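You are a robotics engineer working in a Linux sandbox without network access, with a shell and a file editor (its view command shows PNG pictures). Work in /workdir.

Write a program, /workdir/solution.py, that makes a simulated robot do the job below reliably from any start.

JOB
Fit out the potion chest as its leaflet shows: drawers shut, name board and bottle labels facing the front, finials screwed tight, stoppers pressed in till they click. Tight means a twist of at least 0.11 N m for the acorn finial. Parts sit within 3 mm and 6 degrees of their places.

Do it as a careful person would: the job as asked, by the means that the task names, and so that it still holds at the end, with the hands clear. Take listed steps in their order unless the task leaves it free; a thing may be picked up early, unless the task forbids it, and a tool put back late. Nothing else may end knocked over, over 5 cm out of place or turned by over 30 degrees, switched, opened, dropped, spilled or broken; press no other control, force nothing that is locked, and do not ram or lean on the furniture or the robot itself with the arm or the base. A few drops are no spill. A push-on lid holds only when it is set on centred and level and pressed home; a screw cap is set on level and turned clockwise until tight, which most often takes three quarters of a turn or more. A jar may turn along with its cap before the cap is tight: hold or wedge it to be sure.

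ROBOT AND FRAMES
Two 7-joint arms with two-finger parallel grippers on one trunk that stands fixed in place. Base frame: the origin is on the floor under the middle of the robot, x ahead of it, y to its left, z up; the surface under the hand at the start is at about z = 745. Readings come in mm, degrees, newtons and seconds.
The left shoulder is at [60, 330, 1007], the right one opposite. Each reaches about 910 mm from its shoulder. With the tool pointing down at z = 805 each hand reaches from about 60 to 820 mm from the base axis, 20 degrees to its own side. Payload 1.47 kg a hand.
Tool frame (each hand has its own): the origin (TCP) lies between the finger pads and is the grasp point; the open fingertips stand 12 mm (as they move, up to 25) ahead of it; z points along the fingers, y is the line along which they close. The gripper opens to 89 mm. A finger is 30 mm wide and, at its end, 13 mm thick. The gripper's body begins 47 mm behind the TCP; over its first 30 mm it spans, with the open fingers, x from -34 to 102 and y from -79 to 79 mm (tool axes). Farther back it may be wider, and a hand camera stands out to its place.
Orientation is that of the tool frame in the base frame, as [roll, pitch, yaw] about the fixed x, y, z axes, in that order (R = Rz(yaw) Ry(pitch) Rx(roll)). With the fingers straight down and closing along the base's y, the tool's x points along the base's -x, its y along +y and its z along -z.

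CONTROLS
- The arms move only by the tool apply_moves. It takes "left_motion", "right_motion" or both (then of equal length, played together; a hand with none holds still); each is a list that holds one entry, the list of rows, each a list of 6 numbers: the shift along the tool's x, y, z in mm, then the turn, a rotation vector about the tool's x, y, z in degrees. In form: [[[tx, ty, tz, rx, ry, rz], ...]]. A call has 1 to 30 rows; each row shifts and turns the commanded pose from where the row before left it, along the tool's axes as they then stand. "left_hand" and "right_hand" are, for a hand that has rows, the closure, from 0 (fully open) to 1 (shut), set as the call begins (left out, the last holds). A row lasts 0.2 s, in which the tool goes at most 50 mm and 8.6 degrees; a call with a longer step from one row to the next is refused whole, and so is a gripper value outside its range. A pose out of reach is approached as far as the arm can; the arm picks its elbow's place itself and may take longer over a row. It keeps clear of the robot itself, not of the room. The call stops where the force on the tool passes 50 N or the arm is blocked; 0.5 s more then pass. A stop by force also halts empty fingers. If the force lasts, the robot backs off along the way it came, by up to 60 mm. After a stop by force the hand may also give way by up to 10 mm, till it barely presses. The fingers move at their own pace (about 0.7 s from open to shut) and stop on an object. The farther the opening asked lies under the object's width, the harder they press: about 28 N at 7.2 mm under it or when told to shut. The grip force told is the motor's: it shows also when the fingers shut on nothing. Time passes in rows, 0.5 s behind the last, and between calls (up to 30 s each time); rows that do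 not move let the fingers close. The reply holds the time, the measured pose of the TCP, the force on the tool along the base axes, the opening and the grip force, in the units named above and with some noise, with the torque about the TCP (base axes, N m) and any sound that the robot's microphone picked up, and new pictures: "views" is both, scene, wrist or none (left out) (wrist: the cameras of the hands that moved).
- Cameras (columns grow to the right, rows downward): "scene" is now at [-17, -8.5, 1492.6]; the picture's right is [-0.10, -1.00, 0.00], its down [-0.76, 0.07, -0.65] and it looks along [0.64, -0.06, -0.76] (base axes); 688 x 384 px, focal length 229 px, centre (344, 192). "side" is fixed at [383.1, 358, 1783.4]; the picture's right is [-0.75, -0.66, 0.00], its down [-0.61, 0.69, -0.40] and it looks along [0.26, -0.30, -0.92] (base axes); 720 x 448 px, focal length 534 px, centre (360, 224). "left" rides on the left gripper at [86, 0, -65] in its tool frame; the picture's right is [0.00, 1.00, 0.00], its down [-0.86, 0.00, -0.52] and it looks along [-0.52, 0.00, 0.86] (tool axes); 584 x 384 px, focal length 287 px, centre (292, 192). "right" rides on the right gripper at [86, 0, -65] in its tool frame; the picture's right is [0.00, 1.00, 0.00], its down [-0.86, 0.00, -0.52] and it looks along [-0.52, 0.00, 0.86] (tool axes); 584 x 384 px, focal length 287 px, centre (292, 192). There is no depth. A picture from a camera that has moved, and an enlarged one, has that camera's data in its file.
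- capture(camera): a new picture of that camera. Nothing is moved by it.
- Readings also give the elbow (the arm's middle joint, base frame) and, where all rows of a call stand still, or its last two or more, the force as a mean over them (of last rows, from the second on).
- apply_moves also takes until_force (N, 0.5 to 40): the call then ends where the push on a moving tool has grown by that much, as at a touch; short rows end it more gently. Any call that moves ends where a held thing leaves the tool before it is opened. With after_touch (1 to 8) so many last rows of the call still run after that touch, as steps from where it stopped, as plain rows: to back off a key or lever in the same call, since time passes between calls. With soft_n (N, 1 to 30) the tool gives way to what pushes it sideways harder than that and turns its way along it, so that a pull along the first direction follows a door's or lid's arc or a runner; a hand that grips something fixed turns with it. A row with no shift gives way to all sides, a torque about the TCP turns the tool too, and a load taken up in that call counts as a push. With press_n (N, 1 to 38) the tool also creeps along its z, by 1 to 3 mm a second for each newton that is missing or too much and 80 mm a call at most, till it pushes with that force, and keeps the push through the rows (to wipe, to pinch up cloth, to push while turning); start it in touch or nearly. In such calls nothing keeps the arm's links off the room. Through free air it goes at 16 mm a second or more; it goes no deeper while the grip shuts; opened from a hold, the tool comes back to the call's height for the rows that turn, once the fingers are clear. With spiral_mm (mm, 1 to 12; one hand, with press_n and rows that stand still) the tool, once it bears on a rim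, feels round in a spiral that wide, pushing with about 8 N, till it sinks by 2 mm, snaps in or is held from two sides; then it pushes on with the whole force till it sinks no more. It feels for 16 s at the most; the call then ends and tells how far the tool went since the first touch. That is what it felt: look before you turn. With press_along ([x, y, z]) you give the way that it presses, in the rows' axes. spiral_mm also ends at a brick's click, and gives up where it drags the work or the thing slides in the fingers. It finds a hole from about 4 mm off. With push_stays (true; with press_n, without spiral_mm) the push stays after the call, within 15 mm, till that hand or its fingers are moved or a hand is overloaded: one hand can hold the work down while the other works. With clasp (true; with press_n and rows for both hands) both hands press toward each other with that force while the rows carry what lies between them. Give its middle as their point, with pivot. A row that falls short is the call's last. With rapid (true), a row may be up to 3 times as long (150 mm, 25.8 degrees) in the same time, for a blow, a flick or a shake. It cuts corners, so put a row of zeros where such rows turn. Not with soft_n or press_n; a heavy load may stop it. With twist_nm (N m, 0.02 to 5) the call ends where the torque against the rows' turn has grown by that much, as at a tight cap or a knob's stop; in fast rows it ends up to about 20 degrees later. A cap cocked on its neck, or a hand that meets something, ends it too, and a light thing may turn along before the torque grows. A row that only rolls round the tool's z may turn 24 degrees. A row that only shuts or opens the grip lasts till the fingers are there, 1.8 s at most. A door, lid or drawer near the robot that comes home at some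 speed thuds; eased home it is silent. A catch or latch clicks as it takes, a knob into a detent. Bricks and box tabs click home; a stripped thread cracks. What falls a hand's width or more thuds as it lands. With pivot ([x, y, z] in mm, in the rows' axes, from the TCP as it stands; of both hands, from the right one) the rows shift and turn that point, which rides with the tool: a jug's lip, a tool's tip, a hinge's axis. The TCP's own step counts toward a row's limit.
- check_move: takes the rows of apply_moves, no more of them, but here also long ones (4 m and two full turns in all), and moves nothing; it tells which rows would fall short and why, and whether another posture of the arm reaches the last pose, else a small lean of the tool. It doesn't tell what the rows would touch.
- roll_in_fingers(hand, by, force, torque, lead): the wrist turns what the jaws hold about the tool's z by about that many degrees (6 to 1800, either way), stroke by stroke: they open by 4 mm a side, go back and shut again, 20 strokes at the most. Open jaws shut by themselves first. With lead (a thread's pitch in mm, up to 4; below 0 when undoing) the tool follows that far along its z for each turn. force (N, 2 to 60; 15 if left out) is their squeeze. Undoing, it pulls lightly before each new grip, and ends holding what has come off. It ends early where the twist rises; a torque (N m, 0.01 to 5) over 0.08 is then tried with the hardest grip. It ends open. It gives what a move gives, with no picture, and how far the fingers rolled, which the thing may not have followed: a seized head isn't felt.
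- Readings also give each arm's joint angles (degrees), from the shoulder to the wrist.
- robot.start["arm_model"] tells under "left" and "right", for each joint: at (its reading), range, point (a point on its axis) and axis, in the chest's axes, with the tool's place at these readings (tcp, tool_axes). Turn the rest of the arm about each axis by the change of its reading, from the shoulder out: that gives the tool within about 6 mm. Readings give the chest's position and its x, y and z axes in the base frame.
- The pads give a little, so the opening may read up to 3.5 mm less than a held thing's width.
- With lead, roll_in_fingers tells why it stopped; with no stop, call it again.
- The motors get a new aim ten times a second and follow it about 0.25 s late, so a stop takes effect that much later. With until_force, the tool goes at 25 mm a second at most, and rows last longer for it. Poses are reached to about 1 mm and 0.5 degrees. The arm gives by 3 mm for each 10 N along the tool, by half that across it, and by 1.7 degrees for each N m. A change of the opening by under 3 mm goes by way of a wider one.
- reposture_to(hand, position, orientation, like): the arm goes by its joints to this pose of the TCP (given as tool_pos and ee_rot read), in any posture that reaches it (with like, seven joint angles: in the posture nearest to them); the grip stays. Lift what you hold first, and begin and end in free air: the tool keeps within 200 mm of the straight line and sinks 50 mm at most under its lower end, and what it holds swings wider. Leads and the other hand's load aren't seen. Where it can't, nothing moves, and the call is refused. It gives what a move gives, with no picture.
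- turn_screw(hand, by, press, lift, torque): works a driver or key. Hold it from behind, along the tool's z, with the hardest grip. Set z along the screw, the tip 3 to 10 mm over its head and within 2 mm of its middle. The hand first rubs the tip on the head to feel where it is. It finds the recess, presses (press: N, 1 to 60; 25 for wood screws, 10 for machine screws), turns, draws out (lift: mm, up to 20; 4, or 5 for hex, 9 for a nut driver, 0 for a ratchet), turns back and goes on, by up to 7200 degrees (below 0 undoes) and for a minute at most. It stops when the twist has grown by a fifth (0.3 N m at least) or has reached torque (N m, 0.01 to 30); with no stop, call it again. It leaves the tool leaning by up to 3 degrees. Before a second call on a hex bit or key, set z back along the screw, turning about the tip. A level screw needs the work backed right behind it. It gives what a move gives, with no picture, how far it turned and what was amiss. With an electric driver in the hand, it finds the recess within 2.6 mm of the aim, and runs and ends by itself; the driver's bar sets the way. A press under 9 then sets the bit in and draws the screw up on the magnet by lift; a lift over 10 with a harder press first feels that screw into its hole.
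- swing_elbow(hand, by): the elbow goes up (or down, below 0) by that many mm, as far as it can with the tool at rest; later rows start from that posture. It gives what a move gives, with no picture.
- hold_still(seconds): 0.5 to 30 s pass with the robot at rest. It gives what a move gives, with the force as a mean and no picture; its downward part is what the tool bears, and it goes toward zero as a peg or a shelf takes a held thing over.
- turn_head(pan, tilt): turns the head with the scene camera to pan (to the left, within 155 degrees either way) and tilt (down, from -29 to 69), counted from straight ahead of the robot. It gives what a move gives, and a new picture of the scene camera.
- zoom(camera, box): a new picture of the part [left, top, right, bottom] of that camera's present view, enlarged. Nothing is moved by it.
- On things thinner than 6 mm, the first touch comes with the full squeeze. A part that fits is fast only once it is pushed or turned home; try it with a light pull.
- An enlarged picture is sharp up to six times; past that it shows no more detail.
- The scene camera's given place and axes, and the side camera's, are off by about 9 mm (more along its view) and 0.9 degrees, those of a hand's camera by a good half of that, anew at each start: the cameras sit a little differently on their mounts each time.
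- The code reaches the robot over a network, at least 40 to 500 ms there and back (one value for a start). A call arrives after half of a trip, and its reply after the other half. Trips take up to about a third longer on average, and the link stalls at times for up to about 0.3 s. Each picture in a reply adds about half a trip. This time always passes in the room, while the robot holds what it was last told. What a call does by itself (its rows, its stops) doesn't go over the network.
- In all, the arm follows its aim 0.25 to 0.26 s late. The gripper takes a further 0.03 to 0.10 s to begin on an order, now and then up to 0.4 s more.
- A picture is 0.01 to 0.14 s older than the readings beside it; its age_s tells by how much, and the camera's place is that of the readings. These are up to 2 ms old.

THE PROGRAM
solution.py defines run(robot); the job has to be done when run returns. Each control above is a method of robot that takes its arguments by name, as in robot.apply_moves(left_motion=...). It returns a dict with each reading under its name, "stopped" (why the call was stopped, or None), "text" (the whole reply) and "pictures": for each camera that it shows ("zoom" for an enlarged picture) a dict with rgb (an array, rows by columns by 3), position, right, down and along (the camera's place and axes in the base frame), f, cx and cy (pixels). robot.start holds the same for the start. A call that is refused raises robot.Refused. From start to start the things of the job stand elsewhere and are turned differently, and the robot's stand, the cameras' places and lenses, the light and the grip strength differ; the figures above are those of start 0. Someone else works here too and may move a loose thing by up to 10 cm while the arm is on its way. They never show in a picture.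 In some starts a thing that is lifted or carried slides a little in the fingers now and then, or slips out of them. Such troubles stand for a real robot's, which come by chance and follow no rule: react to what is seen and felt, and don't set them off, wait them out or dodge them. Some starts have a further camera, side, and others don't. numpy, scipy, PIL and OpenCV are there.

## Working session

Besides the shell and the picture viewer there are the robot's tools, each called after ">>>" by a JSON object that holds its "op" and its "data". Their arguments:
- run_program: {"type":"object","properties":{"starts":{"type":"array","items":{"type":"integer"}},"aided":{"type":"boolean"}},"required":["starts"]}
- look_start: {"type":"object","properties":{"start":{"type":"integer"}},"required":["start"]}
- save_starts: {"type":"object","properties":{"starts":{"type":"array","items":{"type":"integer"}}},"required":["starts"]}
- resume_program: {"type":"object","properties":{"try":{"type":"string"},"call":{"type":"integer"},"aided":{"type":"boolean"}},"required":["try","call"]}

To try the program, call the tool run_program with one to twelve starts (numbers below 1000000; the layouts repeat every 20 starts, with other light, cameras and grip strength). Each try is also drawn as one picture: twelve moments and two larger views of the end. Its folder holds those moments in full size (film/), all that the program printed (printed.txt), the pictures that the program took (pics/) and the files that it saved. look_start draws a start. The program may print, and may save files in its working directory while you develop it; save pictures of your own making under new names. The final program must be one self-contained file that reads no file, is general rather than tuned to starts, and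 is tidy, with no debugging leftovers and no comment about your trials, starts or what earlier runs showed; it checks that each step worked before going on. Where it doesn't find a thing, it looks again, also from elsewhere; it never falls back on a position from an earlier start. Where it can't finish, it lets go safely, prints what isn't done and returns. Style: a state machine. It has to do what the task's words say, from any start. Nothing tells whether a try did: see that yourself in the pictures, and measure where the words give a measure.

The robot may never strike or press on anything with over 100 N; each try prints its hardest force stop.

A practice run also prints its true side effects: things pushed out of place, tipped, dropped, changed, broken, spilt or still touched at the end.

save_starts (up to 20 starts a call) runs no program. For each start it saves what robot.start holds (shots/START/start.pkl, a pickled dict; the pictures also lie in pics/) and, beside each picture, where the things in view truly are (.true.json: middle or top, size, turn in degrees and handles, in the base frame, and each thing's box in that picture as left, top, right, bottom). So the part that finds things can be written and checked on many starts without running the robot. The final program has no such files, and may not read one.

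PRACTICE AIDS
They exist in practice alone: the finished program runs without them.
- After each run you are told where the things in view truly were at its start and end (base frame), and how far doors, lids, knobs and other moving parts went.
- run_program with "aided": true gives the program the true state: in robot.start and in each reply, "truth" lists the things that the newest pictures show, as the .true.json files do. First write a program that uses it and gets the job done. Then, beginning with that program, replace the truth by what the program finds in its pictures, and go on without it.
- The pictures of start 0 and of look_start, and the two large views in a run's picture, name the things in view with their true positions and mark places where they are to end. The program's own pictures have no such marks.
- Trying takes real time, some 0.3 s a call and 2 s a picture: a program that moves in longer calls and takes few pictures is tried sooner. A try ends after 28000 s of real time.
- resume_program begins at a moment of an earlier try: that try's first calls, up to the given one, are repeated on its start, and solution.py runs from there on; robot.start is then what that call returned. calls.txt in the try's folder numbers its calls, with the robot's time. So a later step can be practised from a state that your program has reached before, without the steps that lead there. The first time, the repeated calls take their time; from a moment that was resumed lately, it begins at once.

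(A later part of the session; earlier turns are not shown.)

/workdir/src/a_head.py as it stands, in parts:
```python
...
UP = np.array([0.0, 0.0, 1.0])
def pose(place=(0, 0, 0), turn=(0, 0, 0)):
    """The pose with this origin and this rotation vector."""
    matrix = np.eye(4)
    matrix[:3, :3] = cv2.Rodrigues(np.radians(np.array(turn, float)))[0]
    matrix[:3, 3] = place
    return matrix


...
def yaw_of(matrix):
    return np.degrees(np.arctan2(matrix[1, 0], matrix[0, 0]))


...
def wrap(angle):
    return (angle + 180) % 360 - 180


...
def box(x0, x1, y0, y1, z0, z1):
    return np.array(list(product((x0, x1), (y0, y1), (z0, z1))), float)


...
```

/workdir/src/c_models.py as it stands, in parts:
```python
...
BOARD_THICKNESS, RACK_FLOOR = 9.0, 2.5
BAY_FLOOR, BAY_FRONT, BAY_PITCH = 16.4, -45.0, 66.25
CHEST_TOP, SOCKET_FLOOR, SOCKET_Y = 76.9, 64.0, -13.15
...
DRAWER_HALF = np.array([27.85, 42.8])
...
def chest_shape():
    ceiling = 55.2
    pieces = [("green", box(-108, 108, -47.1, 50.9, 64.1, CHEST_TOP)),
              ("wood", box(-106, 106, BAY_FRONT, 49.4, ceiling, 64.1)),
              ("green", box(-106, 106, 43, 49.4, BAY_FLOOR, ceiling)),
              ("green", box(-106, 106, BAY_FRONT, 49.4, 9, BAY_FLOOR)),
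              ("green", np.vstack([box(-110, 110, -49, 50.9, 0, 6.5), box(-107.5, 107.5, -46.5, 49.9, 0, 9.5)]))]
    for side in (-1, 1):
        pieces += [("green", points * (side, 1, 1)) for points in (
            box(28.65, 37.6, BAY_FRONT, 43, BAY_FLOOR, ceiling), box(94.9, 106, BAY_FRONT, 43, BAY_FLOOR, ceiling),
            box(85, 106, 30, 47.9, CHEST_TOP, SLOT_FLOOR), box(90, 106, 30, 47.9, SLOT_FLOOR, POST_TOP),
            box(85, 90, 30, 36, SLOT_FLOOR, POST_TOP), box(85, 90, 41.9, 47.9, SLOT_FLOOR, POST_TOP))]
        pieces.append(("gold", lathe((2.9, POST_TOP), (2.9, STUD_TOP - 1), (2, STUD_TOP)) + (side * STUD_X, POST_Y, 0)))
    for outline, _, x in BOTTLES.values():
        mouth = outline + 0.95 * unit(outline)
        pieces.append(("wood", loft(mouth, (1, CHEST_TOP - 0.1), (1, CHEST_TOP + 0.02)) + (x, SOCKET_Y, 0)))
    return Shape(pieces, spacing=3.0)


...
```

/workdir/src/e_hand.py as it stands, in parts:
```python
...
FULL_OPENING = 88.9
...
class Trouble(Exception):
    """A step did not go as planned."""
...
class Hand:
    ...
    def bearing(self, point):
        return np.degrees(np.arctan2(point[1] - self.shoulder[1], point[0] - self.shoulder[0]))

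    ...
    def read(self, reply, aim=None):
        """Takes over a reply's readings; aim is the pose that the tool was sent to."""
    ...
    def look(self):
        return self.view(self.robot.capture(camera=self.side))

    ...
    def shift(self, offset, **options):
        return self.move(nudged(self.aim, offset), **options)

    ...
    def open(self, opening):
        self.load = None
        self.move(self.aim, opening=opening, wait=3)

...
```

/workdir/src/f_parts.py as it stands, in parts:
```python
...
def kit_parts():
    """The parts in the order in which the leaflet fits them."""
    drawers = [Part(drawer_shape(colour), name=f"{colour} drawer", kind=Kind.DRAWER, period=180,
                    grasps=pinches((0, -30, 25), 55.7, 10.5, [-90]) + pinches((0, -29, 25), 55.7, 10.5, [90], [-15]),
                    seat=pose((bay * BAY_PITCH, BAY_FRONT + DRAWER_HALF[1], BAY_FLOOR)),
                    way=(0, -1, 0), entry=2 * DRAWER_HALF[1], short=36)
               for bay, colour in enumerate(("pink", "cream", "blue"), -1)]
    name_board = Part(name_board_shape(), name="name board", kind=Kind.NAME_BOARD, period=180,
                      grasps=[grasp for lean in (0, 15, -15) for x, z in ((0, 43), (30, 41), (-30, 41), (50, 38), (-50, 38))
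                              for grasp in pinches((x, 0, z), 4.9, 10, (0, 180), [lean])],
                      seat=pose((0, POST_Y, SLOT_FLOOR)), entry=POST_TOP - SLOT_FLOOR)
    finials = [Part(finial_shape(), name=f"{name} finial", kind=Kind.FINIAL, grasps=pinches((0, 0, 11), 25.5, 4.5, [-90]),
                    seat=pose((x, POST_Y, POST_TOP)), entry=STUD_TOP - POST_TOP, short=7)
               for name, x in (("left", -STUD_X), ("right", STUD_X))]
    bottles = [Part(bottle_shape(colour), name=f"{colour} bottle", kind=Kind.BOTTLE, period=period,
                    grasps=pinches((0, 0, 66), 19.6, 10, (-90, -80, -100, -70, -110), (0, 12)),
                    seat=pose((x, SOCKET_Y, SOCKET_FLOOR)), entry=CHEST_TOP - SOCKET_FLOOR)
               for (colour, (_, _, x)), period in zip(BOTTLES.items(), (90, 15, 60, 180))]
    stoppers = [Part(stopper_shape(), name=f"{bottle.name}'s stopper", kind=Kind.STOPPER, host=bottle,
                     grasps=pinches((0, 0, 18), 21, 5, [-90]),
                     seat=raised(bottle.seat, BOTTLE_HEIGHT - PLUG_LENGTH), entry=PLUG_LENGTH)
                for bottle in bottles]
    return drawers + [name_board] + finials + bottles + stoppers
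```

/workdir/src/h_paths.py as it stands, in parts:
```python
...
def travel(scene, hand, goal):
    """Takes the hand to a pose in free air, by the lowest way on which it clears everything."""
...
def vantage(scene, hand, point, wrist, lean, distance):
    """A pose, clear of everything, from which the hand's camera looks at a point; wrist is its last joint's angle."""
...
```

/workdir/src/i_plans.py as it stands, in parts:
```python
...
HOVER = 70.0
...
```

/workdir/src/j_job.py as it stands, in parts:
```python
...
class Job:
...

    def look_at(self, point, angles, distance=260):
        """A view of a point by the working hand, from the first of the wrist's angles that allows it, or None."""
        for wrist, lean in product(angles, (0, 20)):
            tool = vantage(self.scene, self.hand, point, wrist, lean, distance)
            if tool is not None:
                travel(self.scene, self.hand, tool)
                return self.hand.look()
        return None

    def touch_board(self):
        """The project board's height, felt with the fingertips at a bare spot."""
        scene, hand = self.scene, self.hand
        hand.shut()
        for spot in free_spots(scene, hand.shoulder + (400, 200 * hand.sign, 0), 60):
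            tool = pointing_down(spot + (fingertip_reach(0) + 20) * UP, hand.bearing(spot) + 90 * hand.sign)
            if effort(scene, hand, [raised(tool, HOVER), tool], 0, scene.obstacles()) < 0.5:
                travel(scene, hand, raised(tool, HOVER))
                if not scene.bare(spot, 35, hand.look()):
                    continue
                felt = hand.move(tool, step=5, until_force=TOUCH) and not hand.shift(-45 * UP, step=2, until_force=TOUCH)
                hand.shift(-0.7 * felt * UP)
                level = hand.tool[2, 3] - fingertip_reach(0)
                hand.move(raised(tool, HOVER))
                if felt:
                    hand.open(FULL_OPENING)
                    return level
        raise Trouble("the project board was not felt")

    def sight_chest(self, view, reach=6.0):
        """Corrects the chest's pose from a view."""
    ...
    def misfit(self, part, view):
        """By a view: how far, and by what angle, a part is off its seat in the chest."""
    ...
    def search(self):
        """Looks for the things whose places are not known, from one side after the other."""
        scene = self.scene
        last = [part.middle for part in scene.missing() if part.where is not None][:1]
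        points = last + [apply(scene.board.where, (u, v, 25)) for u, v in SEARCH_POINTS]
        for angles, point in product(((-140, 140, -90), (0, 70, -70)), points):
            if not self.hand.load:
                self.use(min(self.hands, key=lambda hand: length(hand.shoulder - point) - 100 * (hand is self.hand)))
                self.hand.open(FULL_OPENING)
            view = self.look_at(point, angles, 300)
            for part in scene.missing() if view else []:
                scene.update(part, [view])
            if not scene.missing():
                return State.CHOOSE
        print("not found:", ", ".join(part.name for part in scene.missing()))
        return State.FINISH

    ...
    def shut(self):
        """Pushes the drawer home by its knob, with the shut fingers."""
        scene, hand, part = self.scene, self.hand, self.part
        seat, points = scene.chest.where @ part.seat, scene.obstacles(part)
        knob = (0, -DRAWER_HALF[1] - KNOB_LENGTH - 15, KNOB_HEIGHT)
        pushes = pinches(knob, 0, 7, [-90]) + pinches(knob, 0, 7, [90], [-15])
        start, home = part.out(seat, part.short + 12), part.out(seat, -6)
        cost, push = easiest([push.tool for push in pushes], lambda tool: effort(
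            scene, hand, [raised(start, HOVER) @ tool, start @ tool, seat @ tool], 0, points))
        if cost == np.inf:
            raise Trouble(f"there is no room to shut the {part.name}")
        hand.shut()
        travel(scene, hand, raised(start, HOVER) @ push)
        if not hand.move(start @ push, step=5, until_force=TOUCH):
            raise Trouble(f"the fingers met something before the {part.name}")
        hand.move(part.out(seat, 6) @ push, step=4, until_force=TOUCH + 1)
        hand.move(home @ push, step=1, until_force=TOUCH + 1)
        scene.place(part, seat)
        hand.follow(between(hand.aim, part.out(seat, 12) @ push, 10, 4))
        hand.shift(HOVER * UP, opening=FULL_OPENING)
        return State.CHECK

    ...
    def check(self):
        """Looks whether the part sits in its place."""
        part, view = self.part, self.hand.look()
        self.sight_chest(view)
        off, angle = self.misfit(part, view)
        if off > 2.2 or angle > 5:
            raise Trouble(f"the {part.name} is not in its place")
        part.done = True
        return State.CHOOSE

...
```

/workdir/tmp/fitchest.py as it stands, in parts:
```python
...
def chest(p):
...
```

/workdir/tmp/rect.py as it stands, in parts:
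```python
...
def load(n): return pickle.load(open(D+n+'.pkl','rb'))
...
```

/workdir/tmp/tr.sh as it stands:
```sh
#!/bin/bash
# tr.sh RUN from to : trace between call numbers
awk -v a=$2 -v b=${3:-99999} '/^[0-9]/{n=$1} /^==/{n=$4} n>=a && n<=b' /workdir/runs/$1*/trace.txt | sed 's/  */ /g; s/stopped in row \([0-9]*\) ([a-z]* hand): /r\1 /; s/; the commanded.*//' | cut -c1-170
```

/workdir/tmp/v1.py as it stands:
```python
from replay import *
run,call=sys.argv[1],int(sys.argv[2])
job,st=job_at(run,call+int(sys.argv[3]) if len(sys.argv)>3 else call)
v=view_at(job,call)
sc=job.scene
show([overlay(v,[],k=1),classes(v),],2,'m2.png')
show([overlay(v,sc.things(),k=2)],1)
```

View /workdir/tmp/m.png

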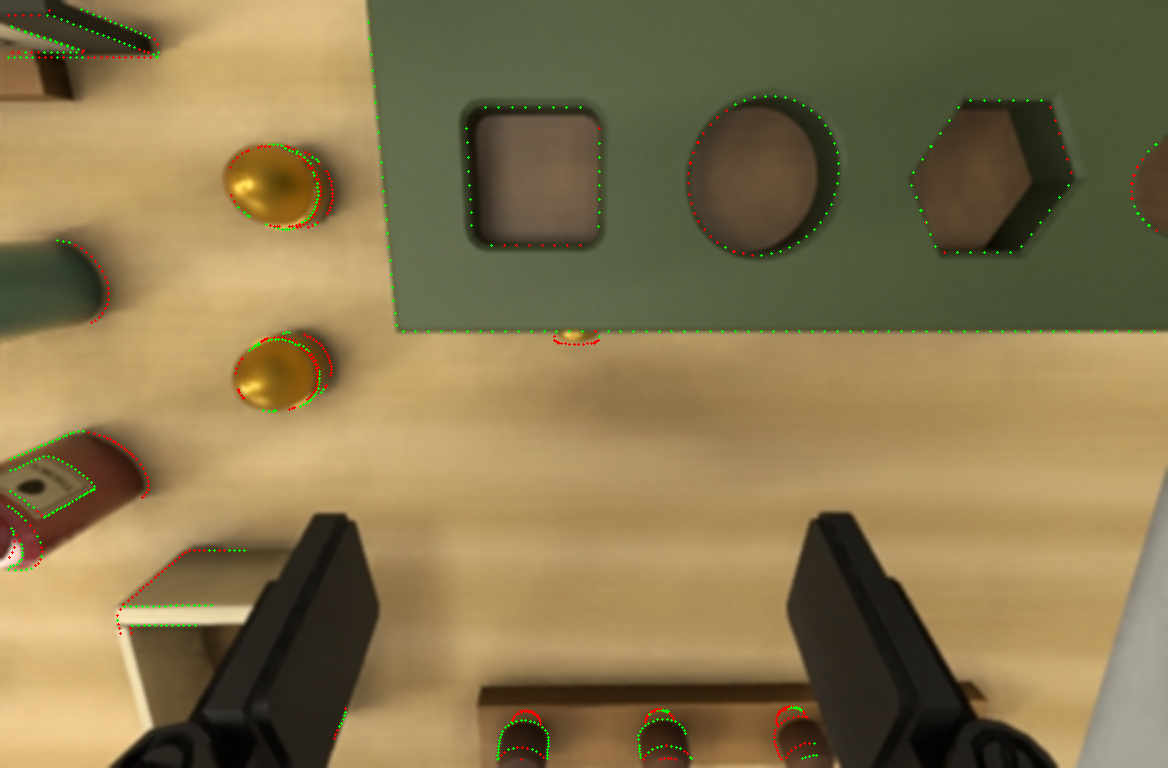

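```bash
cd /workdir && python - <<'E'
import re
p='src/j_job.py';s=open(p).read()
old=s[s.index('    def look_at('):s.index('    def touch_board')]
new='''    def look_at(self, point, heading, distance):
        """A view of a point by the working hand, as nearly along a heading as its wrist allows, or None."""
        hand = self.hand
        wrists = sorted(range(-160, 161, 20),
                        key=lambda wrist: abs(wrap(hand.bearing(point) - hand.sign * wrist + 180 - heading)))
        for wrist, lean in product(wrists, (15, 0)):
            tool = vantage(self.scene, hand, point, wrist, lean, distance)
            if tool is not None:
                travel(self.scene, hand, tool)
                return hand.look()
        return None

    def front_view(self, point, distance):
        """A view of a point of the chest from its front, which also corrects the chest's pose."""
        self.hand.open(FULL_OPENING)
        view = self.look_at(point, yaw_of(self.scene.chest.where) + 90, distance)
        if view is None:
            raise Trouble("the chest cannot be brought into view")
        self.sight_chest(view)
        return view

'''
s=s.replace(old,new)
s=s.replace('''        for angles, point in product(((-140, 140, -90), (0, 70, -70)), points):''','''        for heading, point in product((0, 180, 90, -90), points):''')
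s=s.replace("view = self.look_at(point, angles, 300)","view = self.look_at(point, heading, 300)")
s=s.replace('''        part, view = self.part, self.hand.look()
        self.sight_chest(view)
        off, angle = self.misfit(part, view)
''','''        part = self.part
        off, angle = self.misfit(part, self.front_view(part.middle, 190))
''')
s=s.replace("hand.shift(HOVER * UP, opening=FULL_OPENING)","hand.shift(HOVER * UP)")
open(p,'w').write(s)
p='src/f_parts.py';s=open(p).read()
s=s.replace("BAY_FRONT + DRAWER_HALF[1], BAY_FLOOR))","BAY_FRONT + DRAWER_HALF[1], BAY_FLOOR + 0.5))")
open(p,'w').write(s)
E
python tmp/resume.py 014_start8 102 CHECK
```

```text
1834 solution.py
resume 014_start8 call 102 CHECK
```

>>> {"op": "resume_program", "data": {"try": "014_start8", "call": 102}}

```text
start 8: the program ran to its end; ended at 372 s after 97 calls; force stops 0; side effects: none; picture: runs/015_start8/film.png
truly, at the start (base frame, mm): potion chest middle [520.0, -80.0, 854.0], turned -90.0 degrees; pink chest drawer middle [319.0, 215.0, 773.0], turned -90.0 degrees; cream chest drawer middle [319.0, 120.0, 773.0], turned -90.0 degrees; blue chest drawer middle [319.0, 310.0, 773.0], turned -90.0 degrees; potions name board middle [552.0, 210.0, 783.0], turned -90.0 degrees; purple potion bottle middle [452.0, 240.0, 789.0], turned -65.0 degrees; teal potion bottle middle [477.0, 170.0, 789.0], turned -120.0 degrees; orange potion bottle middle [477.0, 310.0, 789.0], turned -105.0 degrees; red potion bottle middle [406.0, 172.0, 789.0], turned 50.0 degrees; acorn finial middle [447.0, 90.0, 770.0], turned 90.0 degrees; acorn finial middle [509.0, 82.0, 770.0], turned 140.0 degrees; cork stopper middle [282.0, 10.0, 770.0], turned 90.0 degrees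; cork stopper middle [282.0, -50.0, 770.0], turned 90.0 degrees; cork stopper middle [282.0, -110.0, 770.0], turned 90.0 degrees; cork stopper middle [282.0, -170.0, 770.0], turned 90.0 degrees; chest project board middle [417.0, 60.0, 755.0], turned -90.0 degrees
truly, at the end (base frame, mm): potion chest middle [521.0, -81.0, 854.0], turned -90.0 degrees; pink chest drawer middle [512.0, -14.0, 789.0], turned -90.0 degrees; cream chest drawer middle [513.0, -81.0, 789.0], turned -90.0 degrees; blue chest drawer middle [513.0, -146.0, 789.0], turned -90.0 degrees; potions name board middle [552.0, 210.0, 783.0], turned -90.0 degrees; purple potion bottle middle [452.0, 240.0, 789.0], turned -65.0 degrees; teal potion bottle middle [477.0, 170.0, 789.0], turned -120.0 degrees; orange potion bottle middle [477.0, 310.0, 789.0], turned -105.0 degrees; red potion bottle middle [406.0, 172.0, 789.0], turned 50.0 degrees; acorn finial middle [447.0, 90.0, 770.0], turned 90.0 degrees; acorn finial middle [509.0, 82.0, 770.0], turned 140.0 degrees; cork stopper middle [282.0, 10.0, 770.0], turned 90.0 degrees; cork stopper middle [282.0, -50.0, 770.0], turned 90.0 degrees; cork stopper middle [282.0, -110.0, 770.0], turned 90.0 degrees; cork stopper middle [282.0, -170.0, 770.0], turned 90.0 degrees; chest project board middle [417.0, 60.0, 755.0], turned -90.0 degrees
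check: the blue drawer is not in its place
not done: blue drawer, name board, left finial, right finial, purple bottle, teal bottle, orange bottle, red bottle, purple bottle's stopper, teal bottle's stopper, orange bottle's stopper, red bottle's stopper
real 252 cpu 12 sim 372 calls 199
```

```bash
cd /workdir && tmp/tr.sh 015_start8 102 | grep -v apply | head -80; cd tmp; python v1.py 015_start8 199
```

```text
== CHECK call 102 pink drawer left cpu 1
104 218s repos l [473.1 -16.1 881.9] F [-0.7 -0.9 -0.2] w 88.8 J7 -122.0 
105 capture left
 fit chest 1.44 [-0.51 0.06 0.01] [ 0.01 0. -0.14] @ [519.84 -81.6 854.8 ] -90.3
 fit pink drawer 1.35 [-0.24 1.36 -0.1 ] [-0.38 0.14 0.16] @ [510.95 -15.2 789.43] -90.2
== CHOOSE call 105 pink drawer left cpu 4
== APPROACH call 105 cream drawer left cpu 6
107 228s repos l [294. 119.2 860. ] F [ 0.1 0.8 -0.1] w 80.2 J7 61.0 
108 capture left
 fit cream drawer 1.16 [0.23 0.79 0. ] [ 0. -0. 0.1] @ [318.73 118.66 772.98] -90.1
== GRASP call 108 cream drawer left cpu 6
111 capture left
 fit cream drawer 1.10 [ 0.04 -0.43 0.01] [ 0. 0. -0.15] @ [318.3 118.62 772.99] -90.2
== LIFT call 112 cream drawer left cpu 6
114 capture left
 loose 1.28 [ 1.89 1.46 -0.77] [-0.22 -0.35 0.07]
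 fit cream drawer 1.11 [1.43 1.78 0.49] [ 0.22 0.03 -0.16] @ [320.48 117.28 842.78] -90.4
== ALIGN call 114 cream drawer left cpu 7
115 240s repos l [388. -79.7 891.8] F [ 0. 0.2 -0.8] w 56.0 J7 67.4 
116 capture left
 loose 1.24 [-0.13 -0.08 -0.81] [ 0.07 -0.78 -0.14]
 fit cream drawer 1.01 [-0.09 -0.01 0.01] [ 0.27 -0.02 0.09] @ [413.88 -81.22 874.75] -90.3
 fit chest 0.87 [0.03 0.15 0. ] [-0. -0. 0.21] @ [520. -81.63 854.8 ] -90.1
119 capture left
 loose 1.17 [-0.81 0.14 -0.04] [-0.18 0.53 0.15]
 fit cream drawer 1.22 [ 0.12 -0.86 -0.22] [ 0.34 0.03 -0.15] @ [418.13 -81.35 789.1 ] -90.3
== INSERT call 119 cream drawer left cpu 7
== SHUT call 149 cream drawer left cpu 7
151 282s repos l [390.9 -80.9 870.5] F [-0.1 -0.2 0.7] w 0.1 J7 69.8 
== CHECK call 156 cream drawer left cpu 7
158 299s repos l [473.1 -78.6 882.3] F [ 0. -0.6 0.3] w 88.8 J7 -122.7 
159 capture left
 fit chest 1.30 [-0.48 -0.01 0.01] [ 0. 0. -0.22] @ [519.98 -81.16 854.8 ] -90.3
 fit cream drawer 1.41 [ 0.16 1.4 -0.6 ] [-0.45 0.29 0.24] @ [510.74 -81.4 789.58] -90.1
== CHOOSE call 159 cream drawer left cpu 8
== APPROACH call 159 blue drawer left cpu 10
160 303s repos l [473.3 -78.1 942.2] F [-0.3 1.2 -0.7] w 88.8 J7 -125.3 
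161 305s repos l [ 516.1 286.8 1041.6] F [0. 0.5 0.1] w 88.8 J7 -128.0 
162 307s repos l [ 330.9 489. 1096.9] F [-0.7 0.2 1. ] w 88.8 J7 -130.6 
164 312s repos r [ 553.4 -164.7 1046.5] F [0.3 0.2 1.2] w 80.0 J7 -23.9 
165 315s repos r [294.3 310.1 879.1] F [ 0.6 -0.5 0.1] w 80.0 J7 81.8 
166 316s repos r [294.7 309.7 860. ] F [ 0.4 -0.6 0.1] w 80.0 J7 82.4 
167 capture right
 fit blue drawer 1.57 [-0.24 0.64 0.01] [-0. -0. 0.42] @ [319.3 309.89 773.02] -89.9
== GRASP call 167 blue drawer right cpu 10
170 capture right
 fit blue drawer 1.25 [-0.06 0.04 0.03] [-0. 0. 0.14] @ [319.34 309.94 773.04] -89.7
== LIFT call 171 blue drawer right cpu 11
173 capture right
 loose 1.57 [ 0.29 0.2 -0.88] [-0.09 0.09 -0.08]
 fit blue drawer 1.30 [0.2 0.32 0.11] [ 0.68 -0.02 0.02] @ [319.13 309.54 842.8 ] -89.8
== ALIGN call 173 blue drawer right cpu 11
174 328s repos r [ 389. -147. 892.4] F [0.7 0.3 0. ] w 55.9 J7 42.4 
175 capture right
 loose 1.48 [-0.04 -0.22 -0.71] [-0.11 -0.28 -0.09]
 fit blue drawer 1.22 [-0.22 0.02 0.02] [ 0.34 -0.03 0.05] @ [ 413.16 -147.23 874.87] -90.2
 fit chest 0.76 [-1.24 0.61 0. ] [0. 0. 0.83] @ [520.61 -79.92 854.8 ] -89.5
178 capture right
 loose 1.43 [ 0.22 0.16 -0.75] [-0.07 -0.5 -0.02]
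 fit blue drawer 1.17 [0.21 0.09 0.04] [ 0.2 -0.01 0.02] @ [ 420.82 -147.93 789.57] -89.7
== INSERT call 178 blue drawer right cpu 12
== SHUT call 189 blue drawer right cpu 12
191 354s repos r [ 392.1 -147.1 870.3] F [-0.6 -0.7 0.2] w 0.0 J7 43.8 
== CHECK call 196 blue drawer right cpu 12
198 372s repos r [ 474.3 -147.8 881.1] F [ 0.3 -0.5 0.3] w 88.9 J7 -146.4 
199 capture right
 fit chest 1.27 [0.66 0.72 0. ] [ 0.01 0. -0.13] @ [521.34 -80.57 854.8 ] -89.6
 fit blue drawer 1.38 [-0.4 1.93 -1.11] [ 0.18 0.12 -0.15] @ [ 513.04 -146.62 789.2 ] -89.8
 TROUBLE the blue drawer is not in its place
== RECOVER call 199 blue drawer right cpu 12
== FINISH call 199 blue drawer right cpu 12
```

View /workdir/tmp/m.png

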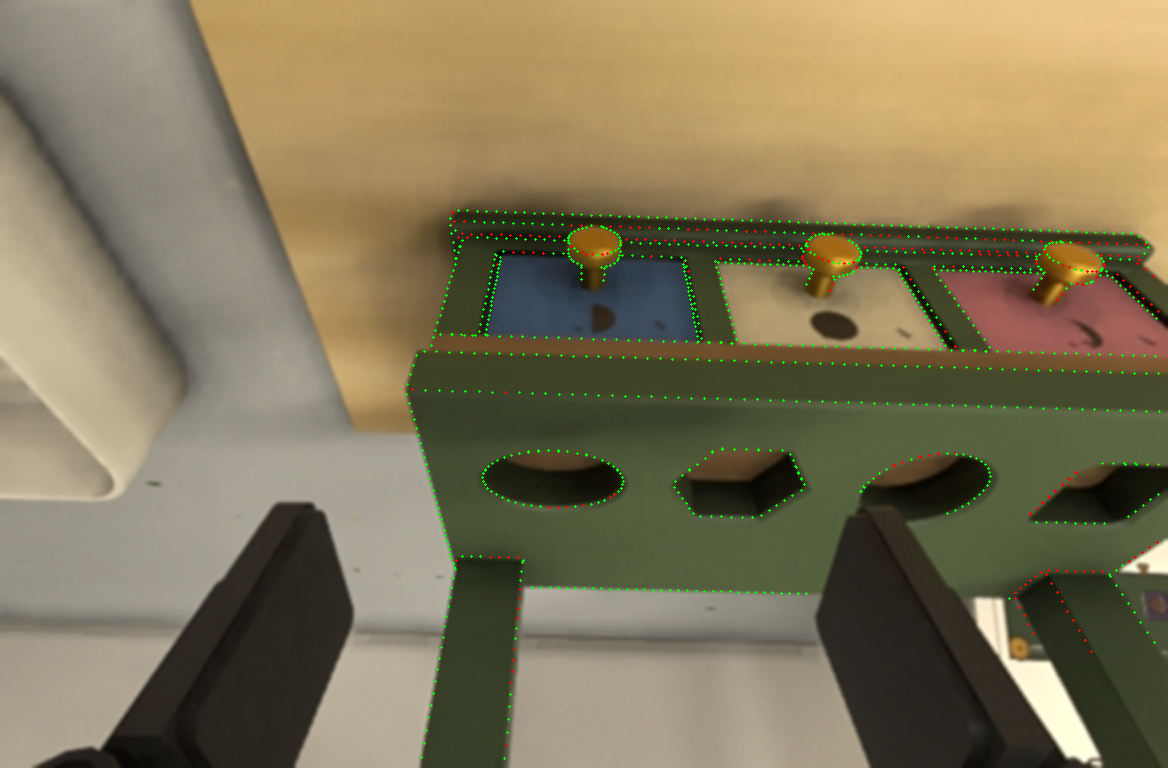

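```bash
cd /workdir && ls start0/pics shots/0 shots/0/pics; python - <<'E'
import json,glob
for f in glob.glob('/workdir/shots/0/pics/*side*.true.json')[:1]:
    T=json.load(open(f)); print(type(T)); 
    L=T if isinstance(T,list) else T.get('things',T)
    for t in L[:3]+L[-1:]: print(json.dumps(t)[:700])
E
ls runs/015_start8 runs/015_start8/film
```

```text
shots/0:
pics
start.pkl

shots/0/pics:
000_left.json
000_left.png
000_left.true.json
000_right.json
000_right.png
000_right.true.json
000_scene.json
000_scene.png
000_scene.true.json
000_side.json
000_side.png
000_side.true.json

start0/pics:
000_left.json
000_left.png
000_right.json
000_right.png
000_scene.json
000_scene.png
000_side.json
000_side.png
<class 'dict'>
{"name": "potion chest", "centre": [683.0, -133.0, 854.0], "size": [220.0, 100.0, 201.0], "yaw": -87.0, "tilt": 0, "foot_top_z": [754.0, 955.0], "box": [348, 72, 449, 220]}
{"name": "pink chest drawer", "centre": [469.0, 152.0, 773.0], "size": [56.0, 101.0, 38.0], "yaw": -87.0, "tilt": 0, "foot_top_z": [754.0, 792.0], "box": [362, 304, 416, 358]}
{"name": "cream chest drawer", "centre": [473.0, 57.0, 773.0], "size": [56.0, 101.0, 38.0], "yaw": -87.0, "tilt": 0, "foot_top_z": [754.0, 792.0], "box": [391, 266, 446, 319]}
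{"name": "chest project board", "centre": [574.0, 2.0, 755.0], "size": [620.0, 340.0, 21.0], "yaw": -87.0, "tilt": 0, "foot_top_z": [745.0, 766.0], "box": [233, 106, 546, 429]}
runs/015_start8:
calls.txt
film
film.png
log.pkl
pics
printed.txt
solution.py
states.pkl
trace.txt

runs/015_start8/film:
00_135s.png
01_153s.png
02_163s.png
03_181s.png
04_204s.png
05_218s.png
06_245s.png
07_259s.png
08_290s.png
09_326s.png
10_347s.png
11_372s.png
```

View /workdir/runs/015_start8/film.png

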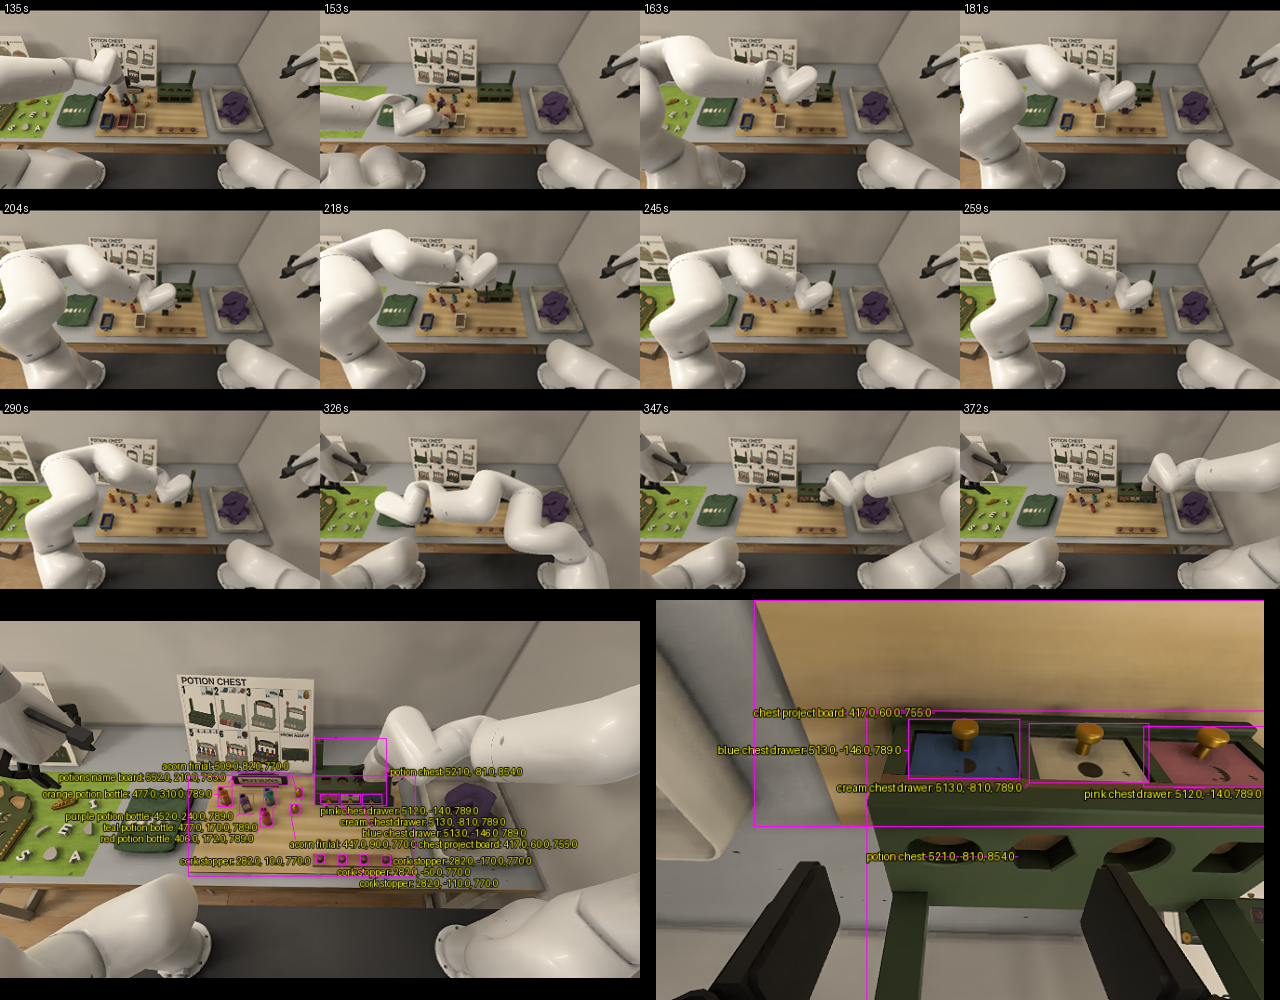

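```bash
cd /workdir && python - <<'E'
p='src/f_parts.py';s=open(p).read()
s=s.replace("BAY_FRONT + DRAWER_HALF[1], BAY_FLOOR + 0.5))","BAY_BACK - DRAWER_HALF[1], BAY_FLOOR + 0.4))")
s=s.replace("entry=2 * DRAWER_HALF[1], short=36)","entry=BAY_BACK - BAY_FRONT, short=38)")
open(p,'w').write(s)
p='src/c_models.py';s=open(p).read()
s=s.replace("BAY_FLOOR, BAY_FRONT, BAY_PITCH = 16.4, -45.0, 66.25","BAY_FLOOR, BAY_FRONT, BAY_BACK, BAY_PITCH = 16.4, -45.0, 42.5, 66.25")
s=s.replace("box(-106, 106, 43, 49.4","box(-106, 106, BAY_BACK, 49.4").replace("BAY_FRONT, 43, BAY_FLOOR","BAY_FRONT, BAY_BACK, BAY_FLOOR")
open(p,'w').write(s)
E
python tmp/resume.py 015_start8 196 CHECK
```

```text
1834 solution.py
resume 015_start8 call 196 CHECK
```

>>> {"op": "resume_program", "data": {"try": "015_start8", "call": 196}}

```text
start 8: the program ran to its end; ended at 625 s after 70 calls; force stops 0; side effects: none; picture: runs/016_start8/film.png
truly, at the start (base frame, mm): potion chest middle [520.0, -80.0, 854.0], turned -90.0 degrees; pink chest drawer middle [319.0, 215.0, 773.0], turned -90.0 degrees; cream chest drawer middle [319.0, 120.0, 773.0], turned -90.0 degrees; blue chest drawer middle [319.0, 310.0, 773.0], turned -90.0 degrees; potions name board middle [552.0, 210.0, 783.0], turned -90.0 degrees; purple potion bottle middle [452.0, 240.0, 789.0], turned -65.0 degrees; teal potion bottle middle [477.0, 170.0, 789.0], turned -120.0 degrees; orange potion bottle middle [477.0, 310.0, 789.0], turned -105.0 degrees; red potion bottle middle [406.0, 172.0, 789.0], turned 50.0 degrees; acorn finial middle [447.0, 90.0, 770.0], turned 90.0 degrees; acorn finial middle [509.0, 82.0, 770.0], turned 140.0 degrees; cork stopper middle [282.0, 10.0, 770.0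], turned 90.0 degrees; cork stopper middle [282.0, -50.0, 770.0], turned 90.0 degrees; cork stopper middle [282.0, -110.0, 770.0], turned 90.0 degrees; cork stopper middle [282.0, -170.0, 770.0], turned 90.0 degrees; chest project board middle [417.0, 60.0, 755.0], turned -90.0 degrees
truly, at the end (base frame, mm): potion chest middle [521.0, -80.0, 854.0], turned -90.0 degrees; pink chest drawer middle [513.0, -14.0, 789.0], turned -90.0 degrees; cream chest drawer middle [513.0, -81.0, 789.0], turned -90.0 degrees; blue chest drawer middle [513.0, -146.0, 789.0], turned -90.0 degrees; potions name board middle [559.0, -79.0, 931.0], turned -90.0 degrees; purple potion bottle middle [452.0, 240.0, 789.0], turned -65.0 degrees; teal potion bottle middle [477.0, 170.0, 789.0], turned -120.0 degrees; orange potion bottle middle [477.0, 310.0, 789.0], turned -105.0 degrees; red potion bottle middle [406.0, 172.0, 789.0], turned 50.0 degrees; acorn finial middle [559.0, 18.0, 961.0], turned 57.0 degrees; acorn finial middle [509.0, 82.0, 770.0], turned 140.0 degrees; cork stopper middle [282.0, 10.0, 770.0], turned 90.0 degrees; cork stopper middle [282.0, -50.0, 770.0], turned 90.0 degrees; cork stopper middle [282.0, -110.0, 770.0], turned 90.0 degrees; cork stopper middle [282.0, -170.0, 770.0], turned 90.0 degrees; chest project board middle [417.0, 60.0, 755.0], turned -90.0 degrees
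check: the left finial is not in its place
not done: left finial, right finial, purple bottle, teal bottle, orange bottle, red bottle, purple bottle's stopper, teal bottle's stopper, orange bottle's stopper, red bottle's stopper
real 527 cpu 16 sim 625 calls 266
```

```bash
cd /workdir && tmp/tr.sh 016_start8 200 | cut -c1-150; cd tmp; python v1.py 016_start8 266
```

```text
200 384s repos r [ 466.2 -368.4 990.3] F [-0.5 -0.1 -0.2] w 88.9 J7 -137.9 
201 386s repos r [ 329.9 -490. 1096.7] F [-0.2 -0.3 0.2] w 88.9 J7 -130.2 
202 388s apply l [ 330.3 489.6 1097. ] F [0.1 0.4 0.1] w 28.9 J7 -130.4 
203 390s repos l [552. 207.8 880.9] F [ 0.1 0.8 -0.9] w 28.9 J7 -75.8 
204 capture left
 fit name board 1.63 [-0.27 -0.89 0. ] [0. 0. 0.13] @ [551.3 208.67 782.84] -90.0
== GRASP call 204 name board left cpu 10
205 391s apply l [550.8 208.6 881.6] F [ 0.1 -0.7 0.3] w 28.9 J7 -75.4 
206 395s apply l [552. 208.8 811.3] F [-1. 0.9 -0.6] w 28.9 J7 -75.8 3.0 
207 capture left
 fit name board 1.58 [-0.26 0.28 0. ] [-0. -0. -0.14] @ [551.58 208.93 782.84] -90.1
208 397s apply l [552. 208.7 811.6] F [-0.6 -0.2 -0.5] w 4.9 J7 -75.8 
== LIFT call 208 name board left cpu 10
209 400s apply l [551.1 208.8 881.5] F [ 0.8 0. -0.4] w 4.9 J7 -75.8 12 
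210 capture left
 loose 1.46 [ 0.14 -0.01 0.11] [-0.13 -0.37 -0.08]
 fit name board 1.43 [ 0.18 0.06 -0. ] [-0.01 0.03 0.05] @ [550.74 208.85 852.74] -90.1
== ALIGN call 210 name board left cpu 10
211 402s repos l [550.6 209.3 941. ] F [ 0.1 -0.5 -0.4] w 4.9 J7 -75.9 
212 403s repos l [ 550.8 209.1 1002. ] F [-0.4 -0.1 0.1] w 4.9 J7 -75.9 
213 405s repos l [ 560.3 -79.8 1026.1] F [-0.8 -0.7 0. ] w 4.9 J7 -50.0 
214 capture left
 loose 1.18 [ 0.33 0.77 -0.54] [-0.38 -0.03 -0.01]
 fit name board 1.25 [ 0.2 -0.6 0. ] [-0.03 0.03 -0.07] @ [559.34 -80.01 997.34] -89.9
 fit chest 0.81 [ 1.59 -1.56 0. ] [-0. 0. 0.01] @ [520.25 -81.77 854.8 ] -89.7
215 406s apply l [ 558.8 -81.4 1027.1] F [0. 0.5 0. ] w 4.9 J7 -49.9 
216 408s apply l [ 558.7 -81.1 1005.6] F [-0.4 0. 0. ] w 4.9 J7 -49.8 3.0 
217 capture left
 loose 1.25 [ 1.46 -1. -0.42] [ 0.89 1.78 -0.04]
 fit name board 1.31 [ 0.9 0.71 -0. ] [ 0.02 -0.06 0.09] @ [558.45 -82.21 976.84] -89.9
 fit chest 0.89 [-0.5 0.39 0. ] [-0. -0. 0.03] @ [520.63 -81.27 854.79] -89.6
== INSERT call 217 name board left cpu 11
218 409s apply l [ 558.9 -80. 1004. ] F [-0.2 -0.7 0.2] w 4.9 J7 -49.4 
219 410s apply l [ 558.7 -80. 1004. ] F [-0.2 0.2 0. ] w 4.9 J7 -49.4 
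220 412s apply l [ 558.1 -79.9 1000.2] F [ 0. -0.4 -0.1] w 4.9 J7 -49.3 4.0 ['r6 TOUCH
221 412s apply l [ 558.8 -78.6 1004.7] F [ 0.2 -0.3 -0.3] w 4.9 J7 -49.6 
222 413s apply l [ 558.7 -81. 1003.5] F [ 0.2 0.3 -0.8] w 4.9 J7 -49.9 
223 414s apply l [ 558.7 -80.8 1003.6] F [ 0. 0. -0.3] w 4.9 J7 -49.9 
224 415s apply l [ 558.8 -80.9 1003.7] F [-0.1 -0.3 -0.7] w 4.9 J7 -49.4 
225 421s apply l [558.8 -81.5 959.9] F [ 1.3 -0.7 1.3] w 4.9 J7 -49.5 4.0 
226 422s apply l [558.8 -81.6 959.7] F [-0.1 -0.9 5.7] w 4.9 J7 -49.4 4.0 
227 424s apply l [558.8 -81.6 959.8] F [-0.8 -0.5 -0.5] w 14.8 J7 -49.4 
228 426s apply l [ 557.7 -80.9 1025.2] F [-0.3 0. -1.2] w 14.8 J7 -49.4 
== CHECK call 228 name board left cpu 12
229 428s apply l [ 557.7 -81.1 1025. ] F [ 0. -0.5 -1.1] w 88.8 J7 -49.4 
230 430s repos l [ 521.8 -82. 1023. ] F [-0.1 -0.2 1.1] w 88.8 J7 -130.2 
231 capture left
 fit chest 1.50 [-0.03 -0.47 -0. ] [-0.01 0. -0.26] @ [520.16 -81.24 854.79] -89.9
 fit name board 1.66 [-0.98 -0.44 0.86] [0.83 0.23 0.2 ] @ [557.73 -81.97 931.79] -89.8
== CHOOSE call 231 name board left cpu 12
== APPROACH call 231 left finial left cpu 13
232 433s apply l [ 522. -82.1 1022.9] F [ 0.2 -0.7 -0.8] w 39.7 J7 -130.1 
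233 437s repos l [446.1 88.6 915.1] F [-0.5 0.8 -0.3] w 39.7 J7 13.8 
234 438s repos l [446.2 88.1 855.4] F [ 0.7 -0.1 0.2] w 39.7 J7 13.2 
235 capture left
 fit left finial 1.53 [ 0.19 0.95 -0. ] [ 0. -0. -2.39] @ [445.7 88.8 770.43] 69.5
== GRASP call 235 left finial left cpu 14
236 439s apply l [446.3 89.3 855.6] F [-0.4 -0.3 -1.1] w 39.7 J7 13.1 
237 443s apply l [445.7 88.5 784.8] F [0.1 0.9 0.5] w 39.7 J7 13.8 3.0 
238 capture left
 fit left finial 1.46 [ 0.19 -0.13 -0. ] [ 0. -0. -1.39] @ [445.88 88.94 770.43] 70.5
239 444s apply l [445.5 88.7 786.1] F [0.6 0.4 0.8] w 39.7 J7 13.3 
240 444s apply l [445.6 88.7 784.9] F [0. 1.1 0.5] w 39.7 J7 12.8 
241 446s apply l [445.5 89.6 784.9] F [-0.2 -0.1 0.7] w 24.0 J7 12.7 
== LIFT call 241 left finial left cpu 14
242 450s apply l [446.5 89.3 855.2] F [ 0.8 -0.5 0.1] w 24.0 J7 12.8 12 
243 capture left
 loose 1.33 [ 0.39 1.22 -0.56] [ 0.23 -2.52 -0. ]
 fit left finial 1.26 [-1.12 0.18 -0. ] [ 0.04 0. -0. ] @ [446.34 87.64 840.73] 70.5
== ALIGN call 243 left finial left cpu 14
244 451s repos l [446.4 89.6 915.3] F [-0.7 0.1 -0.4] w 24.0 J7 12.8 
245 452s repos l [446.3 89.5 975.4] F [ 0. -0.5 -0.1] w 24.0 J7 12.8 
246 453s repos l [ 559.4 18. 1010.7] F [-1.1 0.5 0. ] w 24.0 J7 -27.1 
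247 capture left
 loose 1.21 [-0.36 -0.19 1.2 ] [-0.22 0.61 0.05]
 fit left finial 1.24 [ 0.14 -0.78 0. ] [ 0.01 -0. -0. ] @ [558.71 16.14 996.24] 30.0
 fit chest 0.96 [ 0.51 0.14 -0. ] [-0. -0. 0.1] @ [520.3 -81.75 854.79] -89.8
248 455s apply l [ 557.8 17.8 1011.1] F [-0.7 0.2 0.1] w 24.0 J7 -26.9 
249 456s apply l [559.1 18. 989.6] F [ 0.2 0.5 -0.3] w 24.0 J7 -26.9 3.0 
250 capture left
 loose 1.21 [-0.26 0.15 0.22] [ 0.63 -1.35 0.14]
 fit left finial 1.19 [-0.03 0.11 -0. ] [ 0.01 -0. -0. ] @ [558.36 16.24 975.14] 30.2
 fit chest 1.01 [-0.38 0.14 0. ] [-0. -0. 0.04] @ [520.43 -81.36 854.79] -89.8
== INSERT call 250 left finial left cpu 15
251 458s apply l [559.1 17.9 989.8] F [ 0. 0.4 -1.1] w 24.0 J7 -26.9 
252 458s apply l [557.8 18.1 988.6] F [ 0.9 0.2 -0.9] w 24.0 J7 -26.8 
253 459s apply l [558. 18.7 988.5] F [-0.4 0.6 -0.3] w 24.0 J7 -26.5 
254 460s apply l [558.6 17.5 988.9] F [ 0. 0.7 -0.7] w 24.0 J7 -26.9 
255 461s apply l [558.9 18.9 988.7] F [ 0. -0.2 -0.4] w 24.0 J7 -27.0 
256 462s apply l [558.9 18.8 988.8] F [0. 0.6 0. ] w 24.0 J7 -27.0 
257 462s apply l [557.9 17.8 988.6] F [ 0.2 -0.3 0. ] w 24.0 J7 -26.4 
258 463s apply l [558.4 18.1 988.7] F [-0.7 0.2 0.2] w 24.0 J7 -26.9 
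259 465s apply l [558.3 18.7 981.1] F [-0.1 0.6 0. ] w 24.0 J7 -26.9 4.0 ['r7 TOUCH
== SCREW call 259 left finial left cpu 15
260 514s roll_ l [559. 17.4 979.5] F [-0.4 0.3 -0.4] w 37.5 J7 -24.4 ['fingers rolled: 720.0', 'strokes: 6']
261 564s roll_ l [558.2 18.6 977.5] F [-0.4 0.4 -0.6] w 37.5 J7 -24.1 ['fingers rolled: 720.0', 'strokes: 6']
262 619s roll_ l [558.4 17.6 976.3] F [0.1 0.1 0.3] w 37.5 J7 -17.7 ['fingers rolled: 683.0', 'strokes: 7', 'stopped: the twist at the wrist rose to t
263 621s apply l [ 558.2 17.6 1025.2] F [ 0.6 0. -0.3] w 37.5 J7 -18.2 
== CHECK call 263 left finial left cpu 16
264 622s apply l [ 558. 17.9 1025.6] F [1. 0.6 0.3] w 88.9 J7 -18.1 
265 625s repos l [ 521.3 13.1 1052.5] F [ 0.1 0.5 -0.6] w 88.9 J7 -129.0 
266 capture left
 fit chest 1.45 [-0.49 -1.09 -0. ] [-0. 0. 0.03] @ [519.34 -80.87 854.78] -89.7
 fit left finial 1.57 [ 1.63 -1.46 -0.12] [-0.34 -0.2 -0.21] @ [558.85 16.59 960.04] 30.1
 TROUBLE the left finial is not in its place
== RECOVER call 266 left finial left cpu 16
== FINISH call 266 left finial left cpu 16
```

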